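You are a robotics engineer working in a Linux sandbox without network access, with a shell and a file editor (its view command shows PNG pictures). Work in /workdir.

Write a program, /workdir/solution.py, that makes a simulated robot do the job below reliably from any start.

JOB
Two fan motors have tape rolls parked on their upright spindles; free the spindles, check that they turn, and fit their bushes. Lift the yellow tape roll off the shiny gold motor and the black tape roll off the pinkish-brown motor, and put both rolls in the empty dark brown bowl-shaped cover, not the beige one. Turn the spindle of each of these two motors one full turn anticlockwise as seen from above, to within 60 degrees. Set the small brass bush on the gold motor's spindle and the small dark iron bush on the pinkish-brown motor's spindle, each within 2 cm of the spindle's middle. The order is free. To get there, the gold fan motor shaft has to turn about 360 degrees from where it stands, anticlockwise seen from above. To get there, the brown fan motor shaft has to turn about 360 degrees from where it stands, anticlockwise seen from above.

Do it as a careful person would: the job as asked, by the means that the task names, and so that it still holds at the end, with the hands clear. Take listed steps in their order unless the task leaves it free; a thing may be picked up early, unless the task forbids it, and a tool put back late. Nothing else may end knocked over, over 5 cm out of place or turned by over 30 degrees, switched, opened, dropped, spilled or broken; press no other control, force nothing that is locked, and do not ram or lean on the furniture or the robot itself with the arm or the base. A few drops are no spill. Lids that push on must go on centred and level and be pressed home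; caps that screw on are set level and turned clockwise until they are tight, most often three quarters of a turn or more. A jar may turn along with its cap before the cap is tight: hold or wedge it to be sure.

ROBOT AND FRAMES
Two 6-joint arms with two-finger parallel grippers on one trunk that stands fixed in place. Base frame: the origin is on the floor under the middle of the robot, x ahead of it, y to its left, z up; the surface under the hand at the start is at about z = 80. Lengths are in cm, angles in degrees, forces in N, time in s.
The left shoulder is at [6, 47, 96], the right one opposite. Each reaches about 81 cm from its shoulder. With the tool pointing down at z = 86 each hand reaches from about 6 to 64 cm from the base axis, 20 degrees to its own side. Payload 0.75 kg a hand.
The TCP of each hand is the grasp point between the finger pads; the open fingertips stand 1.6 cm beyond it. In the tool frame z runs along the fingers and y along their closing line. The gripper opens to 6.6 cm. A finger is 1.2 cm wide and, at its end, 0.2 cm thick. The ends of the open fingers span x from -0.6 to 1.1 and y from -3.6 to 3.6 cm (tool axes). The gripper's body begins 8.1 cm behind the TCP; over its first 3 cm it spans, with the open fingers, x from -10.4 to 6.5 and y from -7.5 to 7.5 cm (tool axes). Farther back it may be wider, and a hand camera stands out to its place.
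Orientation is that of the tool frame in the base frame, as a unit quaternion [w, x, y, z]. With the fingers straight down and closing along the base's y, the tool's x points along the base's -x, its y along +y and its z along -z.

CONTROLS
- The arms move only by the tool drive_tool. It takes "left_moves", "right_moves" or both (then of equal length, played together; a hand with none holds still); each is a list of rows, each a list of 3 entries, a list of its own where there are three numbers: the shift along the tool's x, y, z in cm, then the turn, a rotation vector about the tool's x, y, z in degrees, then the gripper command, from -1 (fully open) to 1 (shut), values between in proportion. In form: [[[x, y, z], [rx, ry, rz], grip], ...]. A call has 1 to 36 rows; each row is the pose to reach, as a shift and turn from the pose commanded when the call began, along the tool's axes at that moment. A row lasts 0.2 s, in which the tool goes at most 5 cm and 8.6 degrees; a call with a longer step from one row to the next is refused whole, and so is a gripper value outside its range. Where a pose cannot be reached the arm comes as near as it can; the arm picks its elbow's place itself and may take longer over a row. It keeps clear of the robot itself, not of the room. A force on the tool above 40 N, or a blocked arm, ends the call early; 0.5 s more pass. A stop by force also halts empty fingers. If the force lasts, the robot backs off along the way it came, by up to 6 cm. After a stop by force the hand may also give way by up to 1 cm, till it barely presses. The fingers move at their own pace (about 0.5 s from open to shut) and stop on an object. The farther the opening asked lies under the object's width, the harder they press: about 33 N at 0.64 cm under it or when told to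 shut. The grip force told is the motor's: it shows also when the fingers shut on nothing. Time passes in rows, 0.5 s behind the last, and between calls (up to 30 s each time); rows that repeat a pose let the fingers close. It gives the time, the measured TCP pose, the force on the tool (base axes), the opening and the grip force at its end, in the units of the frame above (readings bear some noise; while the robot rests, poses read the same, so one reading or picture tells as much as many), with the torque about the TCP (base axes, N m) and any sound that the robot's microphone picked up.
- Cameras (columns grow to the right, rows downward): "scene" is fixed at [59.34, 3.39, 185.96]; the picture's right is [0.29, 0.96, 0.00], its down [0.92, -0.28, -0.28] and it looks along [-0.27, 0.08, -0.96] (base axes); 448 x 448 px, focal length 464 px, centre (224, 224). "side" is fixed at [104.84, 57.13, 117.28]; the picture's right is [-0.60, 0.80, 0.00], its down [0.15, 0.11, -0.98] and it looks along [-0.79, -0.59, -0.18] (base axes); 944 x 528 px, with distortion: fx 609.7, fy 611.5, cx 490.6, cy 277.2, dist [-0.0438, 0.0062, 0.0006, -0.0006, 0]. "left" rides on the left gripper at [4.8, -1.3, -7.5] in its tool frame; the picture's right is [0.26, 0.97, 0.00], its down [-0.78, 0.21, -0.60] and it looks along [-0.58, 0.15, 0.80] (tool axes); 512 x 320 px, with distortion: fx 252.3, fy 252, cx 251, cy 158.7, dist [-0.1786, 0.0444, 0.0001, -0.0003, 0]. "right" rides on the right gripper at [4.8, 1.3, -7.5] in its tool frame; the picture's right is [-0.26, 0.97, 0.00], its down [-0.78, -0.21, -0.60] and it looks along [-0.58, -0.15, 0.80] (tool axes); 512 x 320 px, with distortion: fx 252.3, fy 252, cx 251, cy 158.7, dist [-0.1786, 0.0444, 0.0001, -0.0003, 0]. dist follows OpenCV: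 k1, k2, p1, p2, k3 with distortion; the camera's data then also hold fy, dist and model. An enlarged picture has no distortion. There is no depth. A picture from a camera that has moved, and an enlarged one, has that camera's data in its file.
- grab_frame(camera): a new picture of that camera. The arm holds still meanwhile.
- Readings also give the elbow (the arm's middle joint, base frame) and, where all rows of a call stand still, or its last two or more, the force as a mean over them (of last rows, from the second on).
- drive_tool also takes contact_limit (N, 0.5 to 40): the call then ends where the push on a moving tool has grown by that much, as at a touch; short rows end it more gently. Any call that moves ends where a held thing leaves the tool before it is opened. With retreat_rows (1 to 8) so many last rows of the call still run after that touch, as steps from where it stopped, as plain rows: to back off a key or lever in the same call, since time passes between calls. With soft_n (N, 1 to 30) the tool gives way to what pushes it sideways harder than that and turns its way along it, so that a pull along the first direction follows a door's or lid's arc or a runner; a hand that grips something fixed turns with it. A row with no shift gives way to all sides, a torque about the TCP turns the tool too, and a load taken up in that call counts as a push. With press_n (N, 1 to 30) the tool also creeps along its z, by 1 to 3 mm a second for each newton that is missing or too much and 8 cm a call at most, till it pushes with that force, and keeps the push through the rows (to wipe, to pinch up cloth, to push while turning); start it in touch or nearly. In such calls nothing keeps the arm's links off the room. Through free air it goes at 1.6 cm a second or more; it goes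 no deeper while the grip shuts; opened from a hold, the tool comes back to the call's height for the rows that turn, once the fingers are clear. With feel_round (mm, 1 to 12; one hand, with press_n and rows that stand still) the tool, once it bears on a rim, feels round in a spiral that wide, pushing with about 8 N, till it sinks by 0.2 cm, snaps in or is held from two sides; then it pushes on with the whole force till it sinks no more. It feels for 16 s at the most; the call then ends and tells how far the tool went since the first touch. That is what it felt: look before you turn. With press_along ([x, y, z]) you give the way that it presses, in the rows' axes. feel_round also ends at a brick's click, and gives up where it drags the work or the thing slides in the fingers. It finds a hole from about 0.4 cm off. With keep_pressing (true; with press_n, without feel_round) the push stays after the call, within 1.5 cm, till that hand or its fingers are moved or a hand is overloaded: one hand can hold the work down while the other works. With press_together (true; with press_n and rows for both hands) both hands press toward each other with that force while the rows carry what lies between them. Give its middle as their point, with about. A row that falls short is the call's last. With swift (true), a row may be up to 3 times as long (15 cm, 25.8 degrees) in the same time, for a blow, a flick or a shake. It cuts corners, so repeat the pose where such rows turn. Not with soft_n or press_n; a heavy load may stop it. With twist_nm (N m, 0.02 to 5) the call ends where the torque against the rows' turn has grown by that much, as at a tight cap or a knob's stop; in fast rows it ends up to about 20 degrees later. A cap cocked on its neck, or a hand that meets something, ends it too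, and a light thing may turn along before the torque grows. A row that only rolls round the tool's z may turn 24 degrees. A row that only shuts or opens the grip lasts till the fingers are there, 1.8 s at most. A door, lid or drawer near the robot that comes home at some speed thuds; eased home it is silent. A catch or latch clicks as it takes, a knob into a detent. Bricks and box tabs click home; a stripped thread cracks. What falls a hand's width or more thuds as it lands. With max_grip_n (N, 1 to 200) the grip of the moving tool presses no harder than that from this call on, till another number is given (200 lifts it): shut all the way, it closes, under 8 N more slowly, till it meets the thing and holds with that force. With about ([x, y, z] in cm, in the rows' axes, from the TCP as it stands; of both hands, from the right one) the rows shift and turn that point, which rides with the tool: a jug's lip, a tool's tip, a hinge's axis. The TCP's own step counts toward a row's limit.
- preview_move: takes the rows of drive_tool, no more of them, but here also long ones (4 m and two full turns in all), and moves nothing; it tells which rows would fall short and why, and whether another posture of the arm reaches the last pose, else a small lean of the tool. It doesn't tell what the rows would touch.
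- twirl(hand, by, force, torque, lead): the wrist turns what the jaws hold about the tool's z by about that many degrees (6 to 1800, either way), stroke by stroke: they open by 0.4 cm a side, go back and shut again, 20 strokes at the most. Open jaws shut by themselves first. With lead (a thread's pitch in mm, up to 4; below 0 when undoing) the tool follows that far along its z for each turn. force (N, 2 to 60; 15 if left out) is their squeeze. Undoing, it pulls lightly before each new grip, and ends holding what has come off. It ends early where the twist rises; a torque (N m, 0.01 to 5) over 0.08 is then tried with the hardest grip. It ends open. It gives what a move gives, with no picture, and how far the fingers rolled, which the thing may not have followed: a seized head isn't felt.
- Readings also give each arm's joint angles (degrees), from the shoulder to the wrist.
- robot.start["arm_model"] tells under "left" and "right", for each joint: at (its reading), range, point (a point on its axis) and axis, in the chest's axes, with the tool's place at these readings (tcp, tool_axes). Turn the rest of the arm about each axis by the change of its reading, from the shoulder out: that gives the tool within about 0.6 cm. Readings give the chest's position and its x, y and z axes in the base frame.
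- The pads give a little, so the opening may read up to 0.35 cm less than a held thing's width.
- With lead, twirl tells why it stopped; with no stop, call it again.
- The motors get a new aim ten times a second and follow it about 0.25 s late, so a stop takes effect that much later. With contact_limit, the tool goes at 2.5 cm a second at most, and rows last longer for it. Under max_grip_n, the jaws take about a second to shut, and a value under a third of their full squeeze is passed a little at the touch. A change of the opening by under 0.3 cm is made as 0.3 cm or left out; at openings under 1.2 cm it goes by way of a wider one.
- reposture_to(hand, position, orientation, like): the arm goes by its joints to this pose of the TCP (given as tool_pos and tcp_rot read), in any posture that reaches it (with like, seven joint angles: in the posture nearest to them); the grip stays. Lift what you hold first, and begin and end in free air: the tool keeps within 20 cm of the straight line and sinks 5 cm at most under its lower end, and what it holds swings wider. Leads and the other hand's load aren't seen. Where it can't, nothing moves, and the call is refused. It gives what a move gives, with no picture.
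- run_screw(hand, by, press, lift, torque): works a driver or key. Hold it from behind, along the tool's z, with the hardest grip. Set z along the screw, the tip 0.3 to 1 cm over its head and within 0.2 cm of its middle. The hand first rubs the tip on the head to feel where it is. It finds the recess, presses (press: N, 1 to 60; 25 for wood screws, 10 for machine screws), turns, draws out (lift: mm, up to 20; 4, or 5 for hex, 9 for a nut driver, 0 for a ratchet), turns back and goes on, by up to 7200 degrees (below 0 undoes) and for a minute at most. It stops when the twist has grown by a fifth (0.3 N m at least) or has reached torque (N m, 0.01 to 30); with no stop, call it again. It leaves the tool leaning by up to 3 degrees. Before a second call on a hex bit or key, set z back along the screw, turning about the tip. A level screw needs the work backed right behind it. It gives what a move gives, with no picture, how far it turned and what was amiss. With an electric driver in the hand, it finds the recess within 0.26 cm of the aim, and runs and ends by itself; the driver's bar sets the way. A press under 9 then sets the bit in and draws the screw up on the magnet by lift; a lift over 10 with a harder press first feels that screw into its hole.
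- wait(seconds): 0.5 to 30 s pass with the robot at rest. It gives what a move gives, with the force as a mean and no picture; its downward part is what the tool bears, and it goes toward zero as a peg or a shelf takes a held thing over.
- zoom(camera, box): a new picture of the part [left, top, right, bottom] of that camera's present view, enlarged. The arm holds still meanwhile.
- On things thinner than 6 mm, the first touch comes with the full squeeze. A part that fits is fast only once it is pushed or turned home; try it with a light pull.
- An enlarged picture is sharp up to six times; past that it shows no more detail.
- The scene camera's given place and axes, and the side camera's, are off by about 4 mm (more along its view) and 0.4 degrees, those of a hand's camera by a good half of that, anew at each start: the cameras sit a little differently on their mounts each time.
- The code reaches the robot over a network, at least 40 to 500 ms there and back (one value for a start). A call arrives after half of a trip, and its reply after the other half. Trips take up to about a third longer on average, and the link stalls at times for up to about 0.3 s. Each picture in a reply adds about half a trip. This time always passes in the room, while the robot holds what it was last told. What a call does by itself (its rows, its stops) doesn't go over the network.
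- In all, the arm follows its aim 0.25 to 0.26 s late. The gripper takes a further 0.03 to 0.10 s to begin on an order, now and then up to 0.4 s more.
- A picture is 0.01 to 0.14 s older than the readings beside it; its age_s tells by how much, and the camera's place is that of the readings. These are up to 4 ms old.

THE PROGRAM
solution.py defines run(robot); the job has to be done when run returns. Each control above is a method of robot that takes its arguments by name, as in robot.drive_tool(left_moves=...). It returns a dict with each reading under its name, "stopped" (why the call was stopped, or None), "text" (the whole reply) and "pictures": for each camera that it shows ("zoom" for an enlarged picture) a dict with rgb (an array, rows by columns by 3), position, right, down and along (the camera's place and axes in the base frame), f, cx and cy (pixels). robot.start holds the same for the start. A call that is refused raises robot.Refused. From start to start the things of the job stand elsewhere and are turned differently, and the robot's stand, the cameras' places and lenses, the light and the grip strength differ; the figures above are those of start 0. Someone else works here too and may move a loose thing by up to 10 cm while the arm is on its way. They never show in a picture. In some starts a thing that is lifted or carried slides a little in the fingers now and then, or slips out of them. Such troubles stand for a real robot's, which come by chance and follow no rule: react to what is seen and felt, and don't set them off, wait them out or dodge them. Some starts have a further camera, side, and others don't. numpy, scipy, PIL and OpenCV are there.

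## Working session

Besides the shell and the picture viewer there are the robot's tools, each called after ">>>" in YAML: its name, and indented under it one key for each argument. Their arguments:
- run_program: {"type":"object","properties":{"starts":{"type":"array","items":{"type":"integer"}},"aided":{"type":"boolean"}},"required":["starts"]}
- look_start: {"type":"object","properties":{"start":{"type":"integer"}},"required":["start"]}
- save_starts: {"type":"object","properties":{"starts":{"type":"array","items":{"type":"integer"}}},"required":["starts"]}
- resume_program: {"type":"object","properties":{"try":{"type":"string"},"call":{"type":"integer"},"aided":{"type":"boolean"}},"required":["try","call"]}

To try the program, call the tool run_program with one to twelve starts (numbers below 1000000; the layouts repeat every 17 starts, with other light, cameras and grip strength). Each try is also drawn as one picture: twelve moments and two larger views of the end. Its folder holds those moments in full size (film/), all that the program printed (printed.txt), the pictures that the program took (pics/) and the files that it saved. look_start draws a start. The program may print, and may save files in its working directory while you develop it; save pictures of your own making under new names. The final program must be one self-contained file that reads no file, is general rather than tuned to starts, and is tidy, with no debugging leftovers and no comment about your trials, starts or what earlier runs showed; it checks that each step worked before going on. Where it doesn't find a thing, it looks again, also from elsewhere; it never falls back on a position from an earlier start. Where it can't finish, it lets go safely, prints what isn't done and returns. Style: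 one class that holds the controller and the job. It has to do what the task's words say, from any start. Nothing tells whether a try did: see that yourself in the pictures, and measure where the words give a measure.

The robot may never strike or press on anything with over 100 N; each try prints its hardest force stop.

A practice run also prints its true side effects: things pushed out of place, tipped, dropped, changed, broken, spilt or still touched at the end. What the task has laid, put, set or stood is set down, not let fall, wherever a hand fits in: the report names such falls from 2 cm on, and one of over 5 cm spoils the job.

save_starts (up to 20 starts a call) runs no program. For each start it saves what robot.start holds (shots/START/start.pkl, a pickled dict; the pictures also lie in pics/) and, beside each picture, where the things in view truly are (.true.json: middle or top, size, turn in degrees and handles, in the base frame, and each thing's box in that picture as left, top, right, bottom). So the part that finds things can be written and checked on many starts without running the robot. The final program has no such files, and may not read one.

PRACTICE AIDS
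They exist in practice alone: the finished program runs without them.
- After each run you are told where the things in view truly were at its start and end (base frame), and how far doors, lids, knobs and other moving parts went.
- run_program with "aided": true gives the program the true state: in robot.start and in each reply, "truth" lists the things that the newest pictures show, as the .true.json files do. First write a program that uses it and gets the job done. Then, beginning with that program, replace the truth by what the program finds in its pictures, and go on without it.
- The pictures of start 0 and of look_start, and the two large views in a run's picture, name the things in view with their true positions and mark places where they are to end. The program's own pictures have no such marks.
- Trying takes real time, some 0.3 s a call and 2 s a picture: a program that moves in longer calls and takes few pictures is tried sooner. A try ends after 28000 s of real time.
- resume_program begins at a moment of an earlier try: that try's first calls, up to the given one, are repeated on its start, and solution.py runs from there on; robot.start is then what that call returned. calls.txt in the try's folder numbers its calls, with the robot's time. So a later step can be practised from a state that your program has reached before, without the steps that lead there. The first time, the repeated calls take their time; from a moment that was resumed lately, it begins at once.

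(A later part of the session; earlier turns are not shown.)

View /workdir/pics/m1.png

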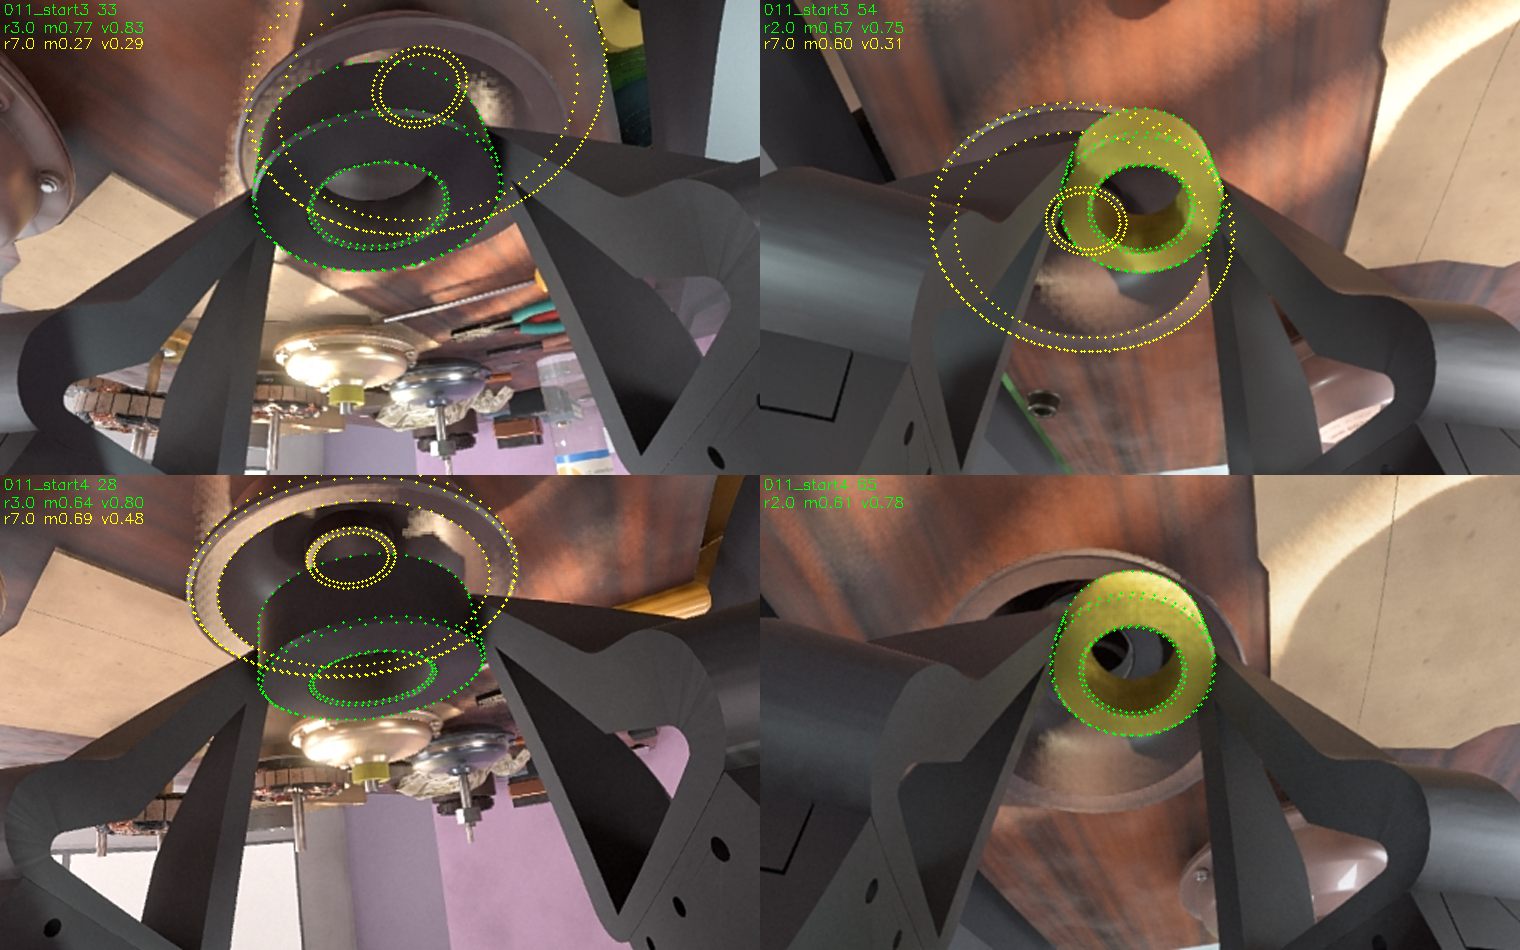

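```bash
cd /workdir && cat dev/head.py && cat dev/vision.py
```

```text
"""Frees two fan motor spindles, turns each once round and fits their bushes.

Everything in the job is round, so each thing is described by its circular edges and found by
fitting those to a picture. The fixed camera says roughly where things are. The hand cameras,
calibrated on their own fingers, then give each pose in the frame that the arm reads, so the
arm's own errors drop out. Lengths are in cm, angles in degrees.
"""
import cv2
import numpy as np
from scipy.spatial.transform import Rotation

UP = np.array([0.0, 0.0, 1.0])
BENCH = 80.0

# A shape is given about its own axis: edge circles (r, z), straight sides (r, z0, z1), the
# material that can hide them (r0, r1, z0, z1), the circles to search for, and circles on which
# its colour is read.
SHAPES = {
    "yellow roll": {
        "height": 1.8, "radius": 2.0,
        "rings": [(2.0, 1.72), (1.92, 1.8), (1.28, 1.8), (1.2, 1.72), (2.0, 0.07)],
        "walls": [(2.0, 0.15, 1.65)],
        "solid": [(1.2, 2.0, 0.07, 1.72), (1.28, 1.92, 0, 1.8)],
        "marks": [(2.0, 1.8), (1.2, 1.8)], "paint": [(1.6, 1.8)]},
    "black roll": {
        "height": 1.8, "radius": 3.0,
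        "rings": [(3.0, 1.72), (2.92, 1.8), (1.7, 1.77), (1.61, 1.7), (3.0, 0.06)],
        "walls": [(3.0, 0.15, 1.65)],
        "solid": [(1.61, 3.0, 0.06, 1.7), (1.72, 2.92, 0, 1.78)],
        "marks": [(3.0, 1.8), (1.62, 1.8)], "paint": [(2.3, 1.8)]},
    "brass bush": {
        "height": 1.4, "radius": 1.6,
        "rings": [(0.775, 1.32), (0.857, 1.4), (1.22, 1.4), (1.3, 1.32), (1.6, 0.11), (1.52, 0.2),
                  (1.3, 0.2), (0.78, 0.07)],
        "walls": [(1.3, 0.3, 1.25)],
        "solid": [(0.78, 1.3, 0.07, 1.32), (0.86, 1.22, 0, 1.4), (0.86, 1.6, 0, 0.11)],
        "marks": [(0.8, 1.4), (1.28, 1.4), (1.6, 0.1)], "paint": [(1.04, 1.4)]},
    "cover": {
        "height": 4.5, "radius": 7.0,
        "rings": [(5.85, 4.29), (7.0, 4.33), (6.84, 4.5), (2.09, 1.55), (1.76, 1.52)],
        "walls": [],
        "solid": [(5.87, 6.2, 1.5, 4.25), (5.87, 6.95, 4.0, 4.25), (1.78, 2.08, 0, 1.5)],
        "marks": [(5.85, 4.3), (6.95, 4.3), (2.09, 1.55), (1.76, 1.55)], "paint": [(6.3, 4.3)]},
    "gold motor": {
        "height": 3.0, "radius": 8.6, "level": 6.4,
        "rings": [(0.438, 3.0), (0.678, 3.0), (1.235, 0.1), (0.86, 0.08), (2.015, -0.06), (2.39, -0.57),
                  (8.6, -3.5), (7.48, -3.05)],
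        "walls": [(0.75, 0.3, 2.8)],
        "solid": [(0, 0.75, 0, 2.92), (0, 2, -1, -0.08), (0, 5, -3, -0.9), (0, 6.7, -3, -1.6),
                  (0, 7.2, -3.4, -2.3), (0, 8.5, -3.8, -3.4)],
        "marks": [(8.6, -3.4), (7.3, -2.8)], "paint": [(4.5, -0.9)]},
    "brown motor": {
        "height": 2.0, "radius": 9.5, "level": 8.4,
        "rings": [(0.442, 2.0), (0.684, 2.0), (1.235, 0.06), (0.87, 0.12), (2.01, -0.06), (2.39, -0.6),
                  (9.5, -4.9), (8.24, -4.42)],
        "walls": [(0.75, 0.3, 1.8)],
        "solid": [(0, 0.75, 0, 1.92), (0, 2, -1, -0.08), (0, 5.3, -4, -1.1), (0, 7.4, -4, -2.1),
                  (0, 8.0, -4.8, -3.0), (0, 9.4, -5.3, -4.9)],
        "marks": [(9.5, -4.86), (8.1, -4.0)], "paint": [(4.5, -0.9)]},
}
SHAPES["iron bush"] = SHAPES["brass bush"]

# The gripper, in the tool frame with the jaws shut (for the finger on the +y side).
TIP = np.array([0.3, 0.0, 1.65])
FINGER_EDGES = np.array([[[-0.19, 0.0, 1.59], [0.81, 0.035, 1.71]],
                         [[-0.19, 0.0, 1.59], [-2.03, 0.51, -3.5]],
                         [[0.81, 0.035, 1.71], [1.7, 2.28, -3.0]]])
FINGER_ROOT = np.array([[-2.9, 0.75, -6.0], [2.6, 0.75, -6.0], [2.3, 3.7, -6.0], [-2.0, 3.7, -6.0]])
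FULL_OPENING = 6.6
WRIST = 20.0
EASY_REACH = 56.0


# The six joints among the readings, how far each trails its command when it runs backwards and
# forwards (first guesses), and the least move worth asking of it.
JOINTS = [0, 1, 3, 4, 5, 6]
LAG = np.array([[-0.15, -1.7, -0.5, -0.2, -0.2, -0.2], [0.15, 0.7, 0.35, 0.2, 0.2, 0.2]])
LEAST = np.array([0.02, 0.1, 0.05, 0.05, 0.05, 0.1])

def unit(v):
    v = np.asarray(v, float)
    return v / np.linalg.norm(v, axis=-1, keepdims=True)


def across(axis):
    """Two unit vectors square to the axis and to each other."""
    u = unit(np.cross([0, 1, 0] if abs(axis[1]) < 0.9 else [1, 0, 0], axis))
    return u, np.cross(axis, u)


def project(pic, pts):
    """Pixel coordinates of points; nan where the lens does not see them."""
    d = np.asarray(pts, float) - pic["position"]
    depth = d @ pic["along"]
    depth = np.where(depth > 0.5, depth, np.nan)
    x, y = d @ pic["right"] / depth, d @ pic["down"] / depth
    if "dist" in pic:
        k1, k2, p1, p2, k3 = pic["dist"]
        r2 = x * x + y * y
        s = np.where(r2 < 4, 1 + r2 * (k1 + r2 * (k2 + r2 * k3)), np.nan)
        x, y = (x * s + 2 * p1 * x * y + p2 * (r2 + 2 * x * x),
                y * s + 2 * p2 * x * y + p1 * (r2 + 2 * y * y))
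    return np.stack([pic["cx"] + pic["f"] * x, pic["cy"] + pic.get("fy", pic["f"]) * y], -1)


def sample(image, uv):
    """Image values at a 2-d array of pixel coordinates; zero outside."""
    where = np.nan_to_num(uv - 0.5, nan=-99).clip(-99, 9999).astype(np.float32)
    return cv2.remap(image, where, None, cv2.INTER_LINEAR)


def prepare(pic):
    """Adds what the finders need: gradients, their noise, and the usable pixels."""
    pic = dict(pic)
    pic["colour"] = np.asarray(pic["rgb"], np.float32)
    pic["tone"] = np.sqrt(pic["colour"] + 12)
    soft = cv2.GaussianBlur(pic["tone"], (0, 0), 1.0)
    pic["gx"], pic["gy"] = cv2.Sobel(soft, -1, 1, 0) / 8, cv2.Sobel(soft, -1, 0, 1) / 8
    pic["noise"] = max(0.02, float(np.percentile(np.linalg.norm(pic["gx"], axis=2), 40)))
    pic["clear"] = np.zeros(soft.shape[:2], np.float32)
    pic["clear"][2:-2, 2:-2] = 1
    return pic


def outline(shape, centre, axis, eye):
    """Points and tangents of those edges of a round thing that it does not hide itself."""
    u, v = across(axis)
    basis = np.array([u, v, axis])
    eye = basis @ (eye - centre)
    pts, tangents = [], []
    for r, z in shape["rings"]:
        t = np.linspace(0, 2 * np.pi, int(36 + 8 * r), endpoint=False)
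        pts.append(np.stack([r * np.cos(t), r * np.sin(t), np.full_like(t, z)], 1))
        tangents.append(np.stack([-np.sin(t), np.cos(t), 0 * t], 1))
    for r, z0, z1 in shape["walls"]:
        off = np.hypot(eye[0], eye[1])
        for side in (-1, 1) if off > 1.5 * r else ():
            t = np.arctan2(eye[1], eye[0]) + side * np.arccos(r / off)
            pts.append([[r * np.cos(t), r * np.sin(t), z] for z in np.linspace(z0, z1, 8)])
            tangents.append(np.tile(UP, (8, 1)))
    pts, tangents = np.vstack(pts), np.vstack(tangents)
    rays = pts[:, None] + unit(eye - pts)[:, None] * np.geomspace(0.04, 12, 40)[:, None]
    r, z = np.hypot(rays[..., 0], rays[..., 1]), rays[..., 2]
    seen = np.ones(len(pts), bool)
    for r0, r1, z0, z1 in shape["solid"]:
        seen &= ~((r > r0 + 0.01) & (r < r1 - 0.01) & (z > z0 + 0.01) & (z < z1 - 0.01)).any(1)
    return centre + pts[seen] @ basis, tangents[seen] @ basis


def nearby_edges(pic, pts, tangents, centre, reach):
    """For each model point in view: how a shift and a turn about centre move it across
    its edge (pixels), and the offsets and strengths of the picture's edges near it."""
    uv = project(pic, pts)
    keep = sample(pic["clear"], uv[None])[0] > 0.99
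    if keep.sum() < 12:
        return None
    pts, uv = pts[keep], uv[keep]
    along = unit(project(pic, pts + 0.01 * tangents[keep]) - uv)
    normal = np.stack([along[:, 1], -along[:, 0]], 1)
    shift = np.stack([((project(pic, pts + 0.01 * e) - uv) * normal).sum(1) / 0.01 for e in np.eye(3)], 1)
    jacobian = np.hstack([shift, np.cross(pts - centre, shift)])
    steps = np.arange(-np.ceil(reach), np.ceil(reach) + 0.1, 0.5)
    line = uv[:, None] + normal[:, None] * steps[:, None]
    gx, gy = (sum(sample(pic[g], line + k * along[:, None]) for k in (-1.5, 0, 1.5)) / 3 for g in ("gx", "gy"))
    nx, ny = normal[:, 0, None, None], normal[:, 1, None, None]
    square = np.linalg.norm(gx * nx + gy * ny, axis=2)
    askew = np.linalg.norm(gy * nx - gx * ny, axis=2)[:, 1:-1]
    before, here, after = square[:, :-2], square[:, 1:-1], square[:, 2:]
    peak = (here > before) & (here >= after) & (sample(pic["clear"], line)[:, 1:-1] > 0.99)
    strength = np.maximum(here - 2 * askew, 0) ** 2
    weight = peak * strength / (strength + (3 * pic["noise"]) ** 2)
    offset = steps[1:-1] + 0.25 * (before - after) / np.minimum(before - 2 * here + after, -1e-9)
    best = np.argsort(-weight, axis=1)[:, :8]
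    return jacobian, np.take_along_axis(offset, best, 1), np.take_along_axis(weight, best, 1)


def best_motion(edges, mean, spread, seeds, window):
    """The small motion that lays the model on the edges best, from each of the seeds,
    held by a prior (mean, spread). Gives it and the share of the model that is matched."""
    jacobian, offset, weight = edges
    stiffness = np.diag(1 / spread ** 2)
    worth = 60 / len(offset)
    motion = seeds
    for width in np.r_[np.geomspace(max(window, 1.2), 1.0, 8), 1.0, 1.0, 1.0]:
        miss = offset - (motion @ jacobian.T)[..., None]
        like = weight * np.exp(-0.5 * (miss / width) ** 2)
        total = like.sum(2)
        trust = worth * total / (total + 0.15) / width ** 2
        aim = (like * offset).sum(2) / (total + 1e-9)
        weighted = jacobian.T * trust[:, None]
        motion = np.linalg.solve(weighted @ jacobian + stiffness,
                                 weighted @ aim[..., None] + (stiffness @ mean)[:, None])[..., 0]
    share = like.max(2).mean(1)
    best = np.argmax(share - 0.005 * (((motion - mean) / spread) ** 2).sum(1))
    return motion[best], float(share[best])


def fit(pic, shape, centre, axis, slack, tilt):
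    """Refines the pose of a round thing (the middle of its foot, and its axis) in a
    picture. slack (cm) and tilt (degrees) say how far off the given pose may be."""
    grip = centre + shape["height"] * axis
    spread = np.r_[[max(2 * slack, 0.5)] * 3, [np.radians(tilt)] * 3]
    gone = np.zeros(6)
    random = np.random.default_rng(0)
    for scatter in (1.0, 0.4, 0.15):
        sight = grip - pic["position"]
        scale = pic["f"] / np.linalg.norm(sight)
        doubt = scatter * scale * (0.5 * slack + 0.4 * np.radians(tilt) * shape["height"])
        pts, tangents = outline(shape, grip - shape["height"] * axis, axis, pic["position"])
        edges = nearby_edges(pic, pts, tangents, grip, 3 * doubt + 5)
        if edges is None:
            return None
        seeds = random.normal(size=(24, 6)) * scatter * np.r_[[0.3 * slack] * 3, spread[3:] * 0.7]
        seeds[:, :3] += random.normal(size=(24, 1)) * scatter * slack * unit(sight)
        seeds[0] = 0
        motion, share = best_motion(edges, -gone, spread, seeds, 0.5 * doubt)
        gone += motion
        grip, axis = grip + motion[:3], Rotation.from_rotvec(motion[3:]).apply(axis)
    return {"centre": grip - shape["height"] * axis, "axis": axis, "match": share,
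            "in_view": len(edges[0]) / len(pts)}


def candidates(pic, shape, middle, span, count):
    """The likeliest places of an upright round thing whose foot is level with middle and
    within span of it, best first: its main rings are sought in views from straight above."""
    pixel = np.linalg.norm(middle - pic["position"]) / pic["f"]
    radii = [r for r, _ in shape["marks"]]
    cell = max(0.7 * pixel, min(min(radii) / 8, 0.3), max(radii) / 45)
    rim = int(max(radii) / cell) + 4
    n = int(span / cell) + rim
    steps = np.arange(-n, n + 1) * cell
    grid = np.stack(np.meshgrid(middle[0] + steps, middle[1] + steps, middle[2]), -1)[:, :, 0]
    kx, ky = np.meshgrid(steps[n - rim:n + rim + 1], steps[n - rim:n + rim + 1])
    angle = 2 * np.arctan2(ky, kx)
    tone = cv2.GaussianBlur(pic["tone"], (0, 0), max(0.5, 0.5 * cell / pixel))
    score = 0
    for z in {z for _, z in shape["marks"]}:
        uv = project(pic, grid + z * UP)
        flat = cv2.GaussianBlur(sample(tone, uv), (0, 0), 0.7)
        clear = cv2.erode(sample(pic["clear"], uv), np.ones((5, 5), np.uint8)) > 0.99
        gx, gy = cv2.Sobel(flat, -1, 1, 0) / 8, cv2.Sobel(flat, -1, 0, 1) / 8
        power = (gx * gx + gy * gy).sum(2)
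        if not clear.any():
            return []
        norm = clear / (power + 4 * np.median(power[clear]) + 1e-4)
        kernel = 0
        for r in (r for r, level in shape["marks"] if level == z):
            ring = np.exp(-0.5 * ((np.hypot(kx, ky) - r) / cell) ** 2)
            kernel = kernel + ring / ring.sum() / len(radii)
        score = score + cv2.filter2D((gx * gx - gy * gy).sum(2) * norm, -1, kernel * np.cos(angle))
        score = score + cv2.filter2D((2 * gx * gy).sum(2) * norm, -1, kernel * np.sin(angle))
    score = score[rim:-rim, rim:-rim].astype(np.float32)
    peaks = np.argwhere((score >= cv2.dilate(score, np.ones((9, 9), np.uint8))) & (score > 0.05))
    peaks = sorted(peaks, key=lambda p: -score[p[0], p[1]])[:count]
    return [(grid[i + rim, j + rim], float(score[i, j])) for i, j in peaks]
```

```bash
cd /workdir && cat dev/job.py
```

```text
def circle(centre, axis, r, z, count=40):
    u, v = across(axis)
    t = np.linspace(0, 2 * np.pi, count, endpoint=False)[:, None]
    return centre + z * axis + r * (np.cos(t) * u + np.sin(t) * v)


def colour_of(pic, shape, pose):
    pts = np.vstack([circle(pose["centre"], pose["axis"], r, z) for r, z in shape["paint"]])
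    uv = project(pic, pts)[None]
    seen = sample(pic["clear"], uv)[0] > 0.99
    return np.median(sample(pic["colour"], uv)[0][seen], 0) + 1 if seen.sum() > 4 else None


def looks_like(name, colour, pic):
    """Whether a colour suits the named thing, judged against the picture's brightness."""
    if colour is None:
        return False
    r, g, b = colour
    light = g / pic["grey"]
    return {"yellow roll": b < 0.65 * g and g > 0.8 * r,
            "black roll": r < 1.3 * b and light < 1.3,
            "brass bush": light > 1.35 * b / (0.83 * g),
            "iron bush": light <= 1.35 * b / (0.83 * g),
            "cover": light < 1.65 and b > 0.8 * g,
            "gold motor": light > 1.5 and b < 0.88 * g,
            "brown motor": light < 1.8 and b > 0.84 * g and r > 1.1 * g}[name]


def hide(pic, pts):
    """Marks the part of a picture that a convex body covers as unusable."""
    uv = project(pic, pts)
    uv = uv[np.isfinite(uv).all(1)].clip(-2e4, 2e4).astype(np.int32)
    if len(uv) > 2:
        hull = cv2.convexHull(uv)
        cv2.fillConvexPoly(pic["clear"], hull, 0)
        cv2.polylines(pic["clear"], [hull], True, 0, 5)


def finger(side, opening):
    """Points over the surface of one finger, in the tool frame."""
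    tip = FINGER_EDGES[0][[0, 1, 1, 0]]
    t = np.linspace(0, 1, 24)[:, None, None]
    pts = (tip + t * (FINGER_ROOT - tip)).reshape(-1, 3)
    return (pts + [0, opening / 2, 0]) * [1, side, 1]


def turn_between(a, b):
    """The least rotation that takes direction a to direction b."""
    cross = np.cross(a, b)
    size = np.linalg.norm(cross)
    return Rotation.from_rotvec(cross / max(size, 1e-9) * np.arctan2(size, a @ b)).as_matrix()


def attitude(heading, lean, axis=UP):
    """Tool axes for fingers that point down the axis and lean out towards the heading."""
    return turn_between(UP, axis) @ Rotation.from_euler("ZY", [heading, 180 - lean], degrees=True).as_matrix()


def level(heading):
    return np.array([np.cos(np.radians(heading)), np.sin(np.radians(heading)), 0.0])


def angle_between(a, b):
    return float(np.degrees(np.arccos(np.clip(a @ b, -1, 1))))


def jacobian(model, angles):
    """The shift of the fingertips and the turn of the tool for a degree of each joint."""
    rot, shift, axes, points = np.eye(3), np.zeros(3), [], []
    for i, angle in zip(JOINTS, angles):
        axis, point = rot @ model["axis"][i], rot @ model["point"][i] + shift
        turn = Rotation.from_rotvec(axis * (angle - model["at"][i]), degrees=True).as_matrix()
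        rot, shift = turn @ rot, turn @ (shift - point) + point
        axes.append(axis)
        points.append(point)
    tip = rot @ (model["tcp"] + TIP @ model["tool_axes"]) + shift
    return np.hstack([np.radians(np.cross(axes, tip - points)), axes]).T


def difference(pose, other):
    """The shift and turn that lead from one (place, axes) to another."""
    return np.r_[other[0] - pose[0], Rotation.from_matrix(other[1] @ pose[1].T).as_rotvec(degrees=True)]


def advanced(pose, step):
    return pose[0] + step[:3], Rotation.from_rotvec(step[3:], degrees=True).as_matrix() @ pose[1]


class SpindleJob:
    SIDES = {"right": ("brown motor", "black roll", "iron bush"),
             "left": ("gold motor", "yellow roll", "brass bush")}

    def __init__(self, robot):
        self.robot = robot
        self.now = dict(robot.start)
        chest = np.array(self.now["chest position"])
        self.shoulder = {h: chest + self.now["arm_model"][h]["point"][1] for h in self.SIDES}
        self.grip = {h: -1.0 for h in self.SIDES}
        self.held = {h: None for h in self.SIDES}
        self.mount, self.mount_error = {}, {}
        for hand in self.SIDES:
            pos, rot = self.pose(hand)
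            pic = robot.start["pictures"][hand]
            self.mount[hand] = rot.T @ (pic["position"] - pos), rot.T @ self.camera_axes(pic)
            self.mount_error[hand] = np.zeros(3)
        self.lens = dict(robot.start["pictures"])
        self.model = self.now["arm_model"]
        self.lag = {h: LAG.copy() for h in self.SIDES}
        self.aim = {h: (self.tip(h), self.pose(h)[1]) for h in self.SIDES}
        self.grey = {}
        self.where = {}

    # ---- moving

    def call(self, control, **args):
        reply = getattr(self.robot, control)(**args)
        self.now.update(reply)
        return reply

    def pose(self, hand):
        w, x, y, z = self.now[f"{hand}_tcp_rot"]
        return np.array(self.now[f"{hand}_tool_pos"]), Rotation.from_quat([x, y, z, w]).as_matrix()

    def tip(self, hand):
        pos, rot = self.pose(hand)
        return pos + rot @ TIP

    def opening(self, hand):
        return self.now[f"{hand}_gripper_width"]

    def follow(self, hand, path, learn=True, **options):
        """Drives through poses (fingertip place, tool axes); gives the reason for a stop.
        Each joint is commanded ahead by as much as friction makes it trail."""
        model, lag = self.model[hand], self.lag[hand]
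        last, aims = (self.tip(hand), self.pose(hand)[1]), [self.aim[hand]]
        angles = np.array(self.now[f"{hand}_joint angles"])[JOINTS]
        way, pending = np.zeros(6), np.zeros(6)
        resting = np.linalg.solve(jacobian(model, angles), difference(last, aims[0]))
        for pose in path:
            moves = jacobian(model, angles)
            change = np.linalg.solve(moves, difference(last, pose))
            angles, pending, last = angles + change, pending + change, pose
            way = np.where(abs(pending) > LEAST, np.sign(pending), way)
            pending[way * pending > 0] = 0
            aim = advanced(pose, moves @ np.select([way < 0, way > 0], lag, resting))
            step = difference(aims[-1], aim)
            count = int(max(np.linalg.norm(step[:3]) / 4.5, np.linalg.norm(step[3:]) / 8.4)) + 1
            aims += [advanced(aims[-1], step * (k + 1) / count) for k in range(count)]
        aims, stopped = aims[1:], None
        while aims and not stopped:
            tip, rot = self.aim[hand]
            rows = [[(rot.T @ (place - axes @ TIP - tip) + TIP).tolist(),
                     Rotation.from_matrix(rot.T @ axes).as_rotvec(degrees=True).tolist(), self.grip[hand]]
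                    for place, axes in aims[:36]]
            stopped = self.call("drive_tool", **{f"{hand}_moves": rows}, **options)["stopped"]
            reached = self.tip(hand), self.pose(hand)[1]
            self.aim[hand], aims = reached if stopped else aims[:36][-1], aims[36:]
        if learn and not stopped:
            trail = np.linalg.solve(moves, difference(reached, self.aim[hand]))
            for row, sign in enumerate((-1, 1)):
                lag[row] += 0.4 * (way == sign) * np.clip(trail - lag[row], -1, 1)
        if self.held[hand] and self.opening(hand) < 0.5:
            name, self.held[hand] = self.held[hand]["name"], None
            raise RuntimeError(f"the {name} slipped out of the fingers")
        return stopped

    def line(self, hand, tip, axes, pace=4.0):
        start, rot = self.tip(hand), self.pose(hand)[1]
        turn = Rotation.from_matrix(axes @ rot.T).as_rotvec()
        count = 1.5 * max(np.linalg.norm(tip - start) / pace, np.degrees(np.linalg.norm(turn)) / 8)
        count = int(np.clip(np.ceil(count), 1, 36))
        ease = [t * t * (3 - 2 * t) for t in np.arange(1, count + 1) / count]
        return [(start + t * (tip - start), Rotation.from_rotvec(t * turn).as_matrix() @ rot) for t in ease]

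    def move(self, hand, tip, axes=None, within=1.0, pace=4.0, **options):
        """Takes the fingertips to a place, making up for friction till they are within so much."""
        axes = self.pose(hand)[1] if axes is None else axes
        for _ in range(7):
            stopped = self.follow(hand, self.line(hand, tip, axes, pace), **options)
            if stopped:
                raise RuntimeError(f"the {hand} hand was stopped: {stopped}")
            miss = np.linalg.norm(self.tip(hand) - tip)
            if miss < within:
                return
        if miss > within + 0.5:
            raise RuntimeError(f"the {hand} hand stays {miss:.1f} cm short")

    def travel(self, hand, tip, axes, height, within=1.0):
        """Moves to a place by a way that keeps the fingertips at least at a height."""
        here = self.tip(hand)
        if np.linalg.norm((tip - here)[:2]) > 3:
            if here[2] < height - 0.5:
                self.move(hand, np.r_[here[:2], height], within=1.5)
            if tip[2] < height - 0.5:
                self.move(hand, np.r_[tip[:2], height], axes, within=1.5)
        self.move(hand, tip, axes, within)

    def jaws(self, hand, opening):
        self.grip[hand] = float(np.clip(1 - 2 * opening / FULL_OPENING, -1, 1))
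        return self.call("drive_tool", **{f"{hand}_moves": [[[0, 0, 0], [0, 0, 0], self.grip[hand]]]})

    def heading(self, hand, place):
        out = place - self.shoulder[hand]
        return float(np.degrees(np.arctan2(out[1], out[0])))

    def stretch(self, hand, tip, axes):
        """How far the wrist is from the shoulder in this pose."""
        return np.linalg.norm(tip - axes @ (TIP + [0, 0, WRIST]) - self.shoulder[hand])

    def lean_for(self, hand, tip, swing=0):
        """The least outward lean that brings a place within easy reach, or None."""
        for lean in range(0, 38, 2):
            if self.stretch(hand, tip, attitude(self.heading(hand, tip) + swing, lean)) <= EASY_REACH:
                return lean
        return None

    def park(self, hand):
        """Takes a hand up and out of the fixed camera's view of the bench."""
        heading = 20.0
        place = np.r_[(self.shoulder[hand] + (20 if hand == "left" else 23) * level(heading))[:2], BENCH + 31]
        here = self.tip(hand)
        if np.linalg.norm(here - place) < 3:
            return
        if here[2] < BENCH + 18:
            self.move(hand, here + (BENCH + 18 - here[2]) * UP - 0.3 * (BENCH + 18 - here[2]) * level(self.heading(hand, here)), within=2)
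        self.move(hand, place, attitude(heading, 0), within=2)

    # ---- seeing

    @staticmethod
    def camera_axes(pic):
        return np.stack([pic["right"], pic["down"], pic["along"]], 1)

    def picture(self, camera, around=None, size=None, bare=False):
        """A new picture; with around and size (cm), enlarged to that part of the room."""
        if around is None:
            pic = self.lens[camera] = self.call("grab_frame", camera=camera)["pictures"][camera]
        else:
            view = dict(self.lens[camera])
            if camera in self.SIDES:
                pos, rot = self.pose(camera)
                view["position"] = pos + rot @ (self.mount[camera][0] + self.mount_error[camera])
                view["right"], view["down"], view["along"] = (rot @ self.mount[camera][1]).T
            frame = np.array(view["rgb"].shape[1::-1], float)
            half = 0.5 * size * view["f"] / np.linalg.norm(around - view["position"]) * frame / frame[1]
            half = np.clip(half, frame / 14, frame / 2.2)
            middle = np.clip(np.nan_to_num(project(view, around)), half, frame - half)
            box = np.r_[middle - half, middle + half].round().astype(int).tolist()
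            pic = self.call("zoom", camera=camera, box=box)["pictures"]["zoom"]
        pic = prepare(pic)
        if around is None or camera not in self.grey:
            self.grey[camera] = float(np.median(pic["colour"][..., 1]))
        pic["grey"] = self.grey[camera]
        if camera in self.SIDES:
            rot = self.camera_axes(pic) @ self.mount[camera][1].T
            pos = pic["position"] - rot @ self.mount[camera][0]
            pic["tool"] = pos, rot
            pic["position"] = pic["position"] + rot @ self.mount_error[camera]
            for side in () if bare else (-1, 1):
                hide(pic, pos + finger(side, self.opening(camera)) @ rot.T)
        return pic

    def calibrate(self, hand):
        """Finds where the hand camera truly sits by fitting the outline of the open fingers."""
        pic = self.picture(hand, bare=True)
        pos, rot = pic["tool"]
        ends = np.vstack([(FINGER_EDGES + [0, self.opening(hand) / 2, 0]) * [1, side, 1] for side in (-1, 1)]) @ rot.T
        t = np.linspace(0.12, 0.88, 18)[:, None, None]
        pts = pos + (ends[:, 0] + t * (ends[:, 1] - ends[:, 0])).reshape(-1, 3)
        tangents = np.tile(unit(ends[:, 1] - ends[:, 0]), (len(t), 1))
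        shift, random = np.zeros(3), np.random.default_rng(0)
        spread = np.r_[[0.5] * 3, [1e-5] * 3]
        for reach, window, scatter in ((32, 6, 0.3), (12, 3, 0.06), (6, 1.5, 0.02)):
            edges = nearby_edges(pic, pts + shift, tangents, pos, reach)
            seeds = random.normal(size=(120, 6)) * np.r_[[scatter] * 3, 0, 0, 0]
            motion, share = best_motion(edges, np.r_[-shift, 0, 0, 0], spread, seeds, window)
            shift = shift + motion[:3]
        if share > 0.5:
            self.mount_error[hand] = self.mount_error[hand] - rot.T @ shift
        self.note("calibrate", hand, self.mount_error[hand], share)
        return share > 0.5

    def note(self, *things):
        pass

    def survey(self, name, heights=(0,), near=None, span=42):
        """Looks for a thing with the fixed camera; gives its pose or None."""
        shape = SHAPES[name]
        if "motor" in name:
            shape = dict(shape, rings=shape["rings"][:2] + shape["rings"][-2:])
        pic = self.picture("scene")
        middle = np.r_[(42, 10) if near is None else near[:2], BENCH]
        found = [c for z in heights for c in candidates(pic, shape, middle + z * UP, span, 25)]
        tried = 0
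        for centre, _ in sorted(found, key=lambda c: -c[1]):
            rough = {"centre": centre, "axis": UP}
            if "bush" in name and any(np.linalg.norm((centre - self.where[m]["centre"])[:2]) < 8 for m in ("gold motor", "brown motor")):
                continue
            if not looks_like(name, colour_of(pic, shape, rough), pic):
                continue
            close = self.picture("scene", centre + 0.5 * shape["height"] * UP, 2 * shape["radius"] + 5)
            for centre, _ in candidates(close, shape, centre, 1.5, 1):
                pose = fit(close, shape, centre, UP, 0.6, 0.5)
                if pose and pose["match"] > 0.48 and looks_like(name, colour_of(close, shape, pose), close):
                    pose["centre"] = centre
                    self.where[name] = pose
                    self.note("survey", name, centre, pose["match"], colour_of(close, shape, pose), pic["grey"])
                    return pose
            tried += 1
            if tried == 5:
                break
        return None

    def spot(self, pic, name, guess, span, tilt=4.0, shape=None):
        """The pose of a thing in a hand picture, within span of a guess, or None."""
        shape = shape or SHAPES[name]
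        starts = [c for c, _ in candidates(pic, shape, guess["centre"], span, 3)] if span > 0.5 else [guess["centre"]]
        poses = [fit(pic, shape, c, guess["axis"], 0.4, tilt) for c in starts]
        poses = [p for p in poses if p and p["match"] > 0.4 and p["in_view"] > 0.25]
        best = max(poses, key=lambda p: p["match"], default=None)
        if best:
            self.note("spot", name, best["centre"], np.degrees(best["axis"][:2]), best["match"], best["in_view"], colour_of(pic, shape, best), pic["grey"])
        return best

    def need(self, pose, name):
        if pose is None:
            raise RuntimeError(f"the {name} is not where it was")
        return pose

    def spindle_shape(self, motor, roll=None):
        shape = dict(SHAPES[motor])
        shape["marks"] = [(0.44, shape["height"]), (0.7, shape["height"])]
        if roll:
            shape["solid"] = shape["solid"] + SHAPES[roll]["solid"]
        return shape

    def view_motor(self, hand, motor, roll=None):
        """Looks at a whole motor from a hand."""
        guess = self.where[motor]
        heading = self.heading(hand, guess["centre"])
        self.jaws(hand, FULL_OPENING)
        self.travel(hand, guess["centre"] - 7 * level(heading) + 9 * UP, attitude(heading, 0), BENCH + 15)
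        self.calibrate(hand)
        pic = self.picture(hand)
        return self.need(self.spot(pic, motor, guess, 4, shape=self.spindle_shape(motor, roll)), motor), pic

    def in_hand(self, hand, pic):
        """Measures the held thing in the tool frame and hides it in the picture."""
        held = self.held[hand]
        pos, rot = pic["tool"]
        guess = {"centre": pos + rot @ held["centre"], "axis": rot @ held["axis"]}
        pose = self.spot(pic, held["name"], guess, 0, tilt=6)
        if pose:
            held["centre"], held["axis"] = rot.T @ (pose["centre"] - pos), rot.T @ pose["axis"]
            self.note("in hand", held["centre"], np.degrees(held["axis"][:2]))
        shape, shown = SHAPES[held["name"]], pose or guess
        hide(pic, np.vstack([circle(shown["centre"], shown["axis"], r, z) for r, z in shape["rings"]]))
        return pose

    # ---- handling

    def pick(self, hand, name, pose, heading, lean, clear):
        """Grips a thing across its outside and lifts it along its axis by clear."""
        shape = SHAPES[name]
        depth = 0.4 + 0.008 * lean
        self.jaws(hand, min(FULL_OPENING, 2 * shape["radius"] + 1.4))
        for _ in range(3):
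            axes = attitude(heading, lean, pose["axis"])
            self.move(hand, pose["centre"] + clear * pose["axis"], axes, within=0.3)
            pic = self.picture(hand, pose["centre"] + 0.5 * shape["height"] * UP, 2 * shape["radius"] + 2.5)
            last, pose = pose, self.need(self.spot(pic, name, pose, 1.5, tilt=2), name)
            if np.linalg.norm(pose["centre"] - last["centre"]) < 0.5 and angle_between(pose["axis"], last["axis"]) < 2:
                break
        axes = attitude(heading, lean, pose["axis"])
        self.move(hand, pose["centre"] + (shape["height"] + 0.5) * pose["axis"], axes, within=0.2, pace=1.5)
        self.move(hand, pose["centre"] + depth * pose["axis"], axes, within=0.3, pace=0.5, learn=False)
        pos, rot = self.pose(hand)
        self.jaws(hand, 0)
        self.note("gripped", name, self.opening(hand))
        if not 1.2 * shape["radius"] < self.opening(hand) < 2 * shape["radius"] + 0.3:
            raise RuntimeError(f"the fingers missed the {name}")
        self.held[hand] = {"name": name, "centre": rot.T @ (pose["centre"] - pos) * [1, 0, 1], "axis": rot.T @ pose["axis"]}
        self.move(hand, self.tip(hand) + clear * pose["axis"], axes, pace=1.0)

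    def carrying(self, hand, centre, axis, heading):
        """The hand pose that puts the held thing at centre along axis."""
        held = self.held[hand]
        axes = attitude(heading, np.degrees(np.arctan2(held["axis"][0], -held["axis"][2])) * -1, axis)
        axes = turn_between(axes @ held["axis"], axis) @ axes
        return centre + axes @ (TIP - held["centre"]), axes

    def release(self, hand, opening):
        self.held[hand] = None
        self.jaws(hand, opening)

    def stow_roll(self, hand):
        motor, roll, _ = self.SIDES[hand]
        cover = self.where["cover"]
        if roll == "black roll":
            self.side = self.heading(hand, cover["centre"])
            offset, towards = 2.2 * level(self.side), self.side
        else:
            offset = -3.2 * level(self.side)
            towards = self.heading(hand, cover["centre"])
            towards += (self.side - towards + 90) % 180 - 90
        pose, pic = self.view_motor(hand, motor, roll)
        pose = self.need(self.spot(pic, roll, pose, 1.5, tilt=0.5), roll)
        lean = max(self.lean_for(hand, pose["centre"] + 4 * UP), self.lean_for(hand, cover["centre"] + offset + 7 * UP))
        self.pick(hand, roll, pose, self.heading(hand, pose["centre"]), lean, SHAPES[motor]["height"] + 1.0)
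        self.in_hand(hand, self.picture(hand))
        axis = pose["axis"]
        self.travel(hand, *self.carrying(hand, cover["centre"] - 5.5 * level(towards) + 8 * UP, axis, towards), self.tip(hand)[2] - 1.5)
        pic = self.picture(hand)
        self.in_hand(hand, pic)
        cover = self.need(self.spot(pic, "cover", {"centre": cover["centre"], "axis": axis}, 3, tilt=1), "cover")
        axis = cover["axis"]
        offset = turn_between(UP, axis) @ offset
        self.move(hand, *self.carrying(hand, cover["centre"] + 0.7 * offset + 5.6 * axis, axis, towards), within=0.3)
        path = [self.carrying(hand, cover["centre"] + share * offset + height * axis, axis, towards)
                for share, height in ((0.7, 5.2), (0.72, 4.6), (0.8, 4.0), (0.95, 3.5), (1, 3.0), (1, 2.4), (1, 2.0), (1, 1.8))]
        self.follow(hand, path, learn=False)
        self.note("placed", self.tip(hand) - path[-1][0], self.now[f"{hand}_contact_force"])
        self.release(hand, 2 * SHAPES[roll]["radius"] + 0.5)
        self.move(hand, self.tip(hand) + 6 * axis, pace=1.5)

    def turn_spindle(self, hand):
        motor = self.SIDES[hand][0]
        pose, _ = self.view_motor(hand, motor)
        shape = self.spindle_shape(motor)
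        top = shape["height"]
        heading = self.heading(hand, pose["centre"])
        lean = self.lean_for(hand, pose["centre"] + (top + 1) * UP, 45)
        self.move(hand, pose["centre"] + (top + 1.5) * pose["axis"], attitude(heading, lean, pose["axis"]), within=0.3)
        self.jaws(hand, 4.0)
        pic = self.picture(hand, pose["centre"] + 0.5 * top * UP, 7)
        pose = self.need(self.spot(pic, motor, pose, 1.2, tilt=1.5, shape=shape), motor)
        axis, hold = pose["axis"], pose["centre"] + (top - 1.2) * pose["axis"]
        self.move(hand, hold, attitude(heading, lean, axis), within=0.2, pace=1.0)
        turned = 0.0
        while turned < 345:
            stroke = min(92, 362 - turned)
            self.move(hand, hold, attitude(heading - stroke / 2, lean, axis), within=0.12)
            self.jaws(hand, 0)
            before = self.pose(hand)[1]
            self.note("spindle", self.opening(hand), self.now[f"{hand}_contact_force"])
            if not 1.0 < self.opening(hand) < 1.9:
                raise RuntimeError("the fingers missed the spindle")
            hold = self.tip(hand)
            path = [(hold, Rotation.from_rotvec(a * axis, degrees=True).as_matrix() @ before) for a in np.linspace(0, stroke, 19)[1:]]
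            stopped = self.follow(hand, path)
            turned += Rotation.from_matrix(self.pose(hand)[1] @ before.T).as_rotvec(degrees=True) @ axis
            self.note("turned", turned, stopped, self.opening(hand), self.now[f"{hand}_contact_force"], self.tip(hand) - hold)
            self.jaws(hand, 4.0)
            hold = pose["centre"] + (top - 1.2) * pose["axis"]
        self.move(hand, hold + 3 * axis, attitude(heading, lean, axis), pace=1.5)
        pic = self.picture(hand, pose["centre"] + 0.5 * top * UP, 7)
        self.seen = self.need(self.spot(pic, motor, pose, 1.2, tilt=1.5, shape=shape), motor)

    def fit_bush(self, hand):
        motor, _, bush = self.SIDES[hand]
        spindle, shape = self.seen, self.spindle_shape(motor)
        top = shape["height"]
        towards = self.heading(hand, spindle["centre"])
        pose = self.where[bush]
        heading = self.heading(hand, pose["centre"])
        self.jaws(hand, FULL_OPENING)
        self.travel(hand, pose["centre"] - 3 * level(heading) + 12 * UP, attitude(heading, 0), BENCH + 12)
        pose = self.need(self.spot(self.picture(hand), bush, {"centre": pose["centre"], "axis": spindle["axis"]}, 12, tilt=1), bush)
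        heading = self.heading(hand, pose["centre"])
        lean = max(self.lean_for(hand, pose["centre"] + 3 * UP), self.lean_for(hand, spindle["centre"] + 2.4 * level(towards) + (top + 1.6) * UP))
        self.travel(hand, pose["centre"] + 6 * UP, attitude(heading, lean), BENCH + 7)
        self.pick(hand, bush, pose, heading, lean, 3.0)
        self.in_hand(hand, self.picture(hand, self.tip(hand), 5))
        self.move(hand, self.tip(hand) + 3 * UP)
        axis = spindle["axis"]
        self.move(hand, *self.carrying(hand, spindle["centre"] - 4 * level(towards) + (top + 1.5) * axis, axis, towards))
        for _ in range(2):
            self.move(hand, *self.carrying(hand, spindle["centre"] + 2.4 * level(towards) + (top + 1.2) * axis, axis, towards), within=0.3)
            pic = self.picture(hand, self.tip(hand) - 1.8 * level(towards) - 1.0 * UP, 7.5)
            self.in_hand(hand, pic)
            spindle = self.need(self.spot(pic, motor, spindle, 1.2, tilt=1.5, shape=shape), motor)
            axis = spindle["axis"]
        self.move(hand, *self.carrying(hand, spindle["centre"] + (top + 0.6) * axis, axis, towards), within=0.15, pace=1.0)
        self.move(hand, *self.carrying(hand, spindle["centre"] + (top + 0.15) * axis, axis, towards), within=0.07, pace=0.5)
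        self.note("over", self.tip(hand))
        reply = self.call("drive_tool", **{f"{hand}_moves": [[[0, 0, 0], [0, 0, 0], self.grip[hand]]] * 5}, press_n=10, feel_round=4, press_along=(self.pose(hand)[1].T @ -axis).tolist())
        self.note("felt", self.tip(hand), reply["text"])
        self.picture(hand, self.tip(hand), 6)
        self.release(hand, 4.2)
        self.move(hand, self.tip(hand) + 4 * axis, pace=1.5)
        self.picture(hand, spindle["centre"], 7)

    def run(self):
        for hand in self.SIDES:
            self.park(hand)
        for name in ("gold motor", "brown motor", "cover", "brass bush", "iron bush"):
            self.survey(name, (SHAPES[name].get("level", 0),))
        for hand in self.SIDES:
            for step in (self.stow_roll, self.turn_spindle, self.fit_bush):
                try:
                    step(hand)
                except RuntimeError as trouble:
                    print(trouble)
                    break
            self.park(hand)


def run(robot):
    SpindleJob(robot).run()
```

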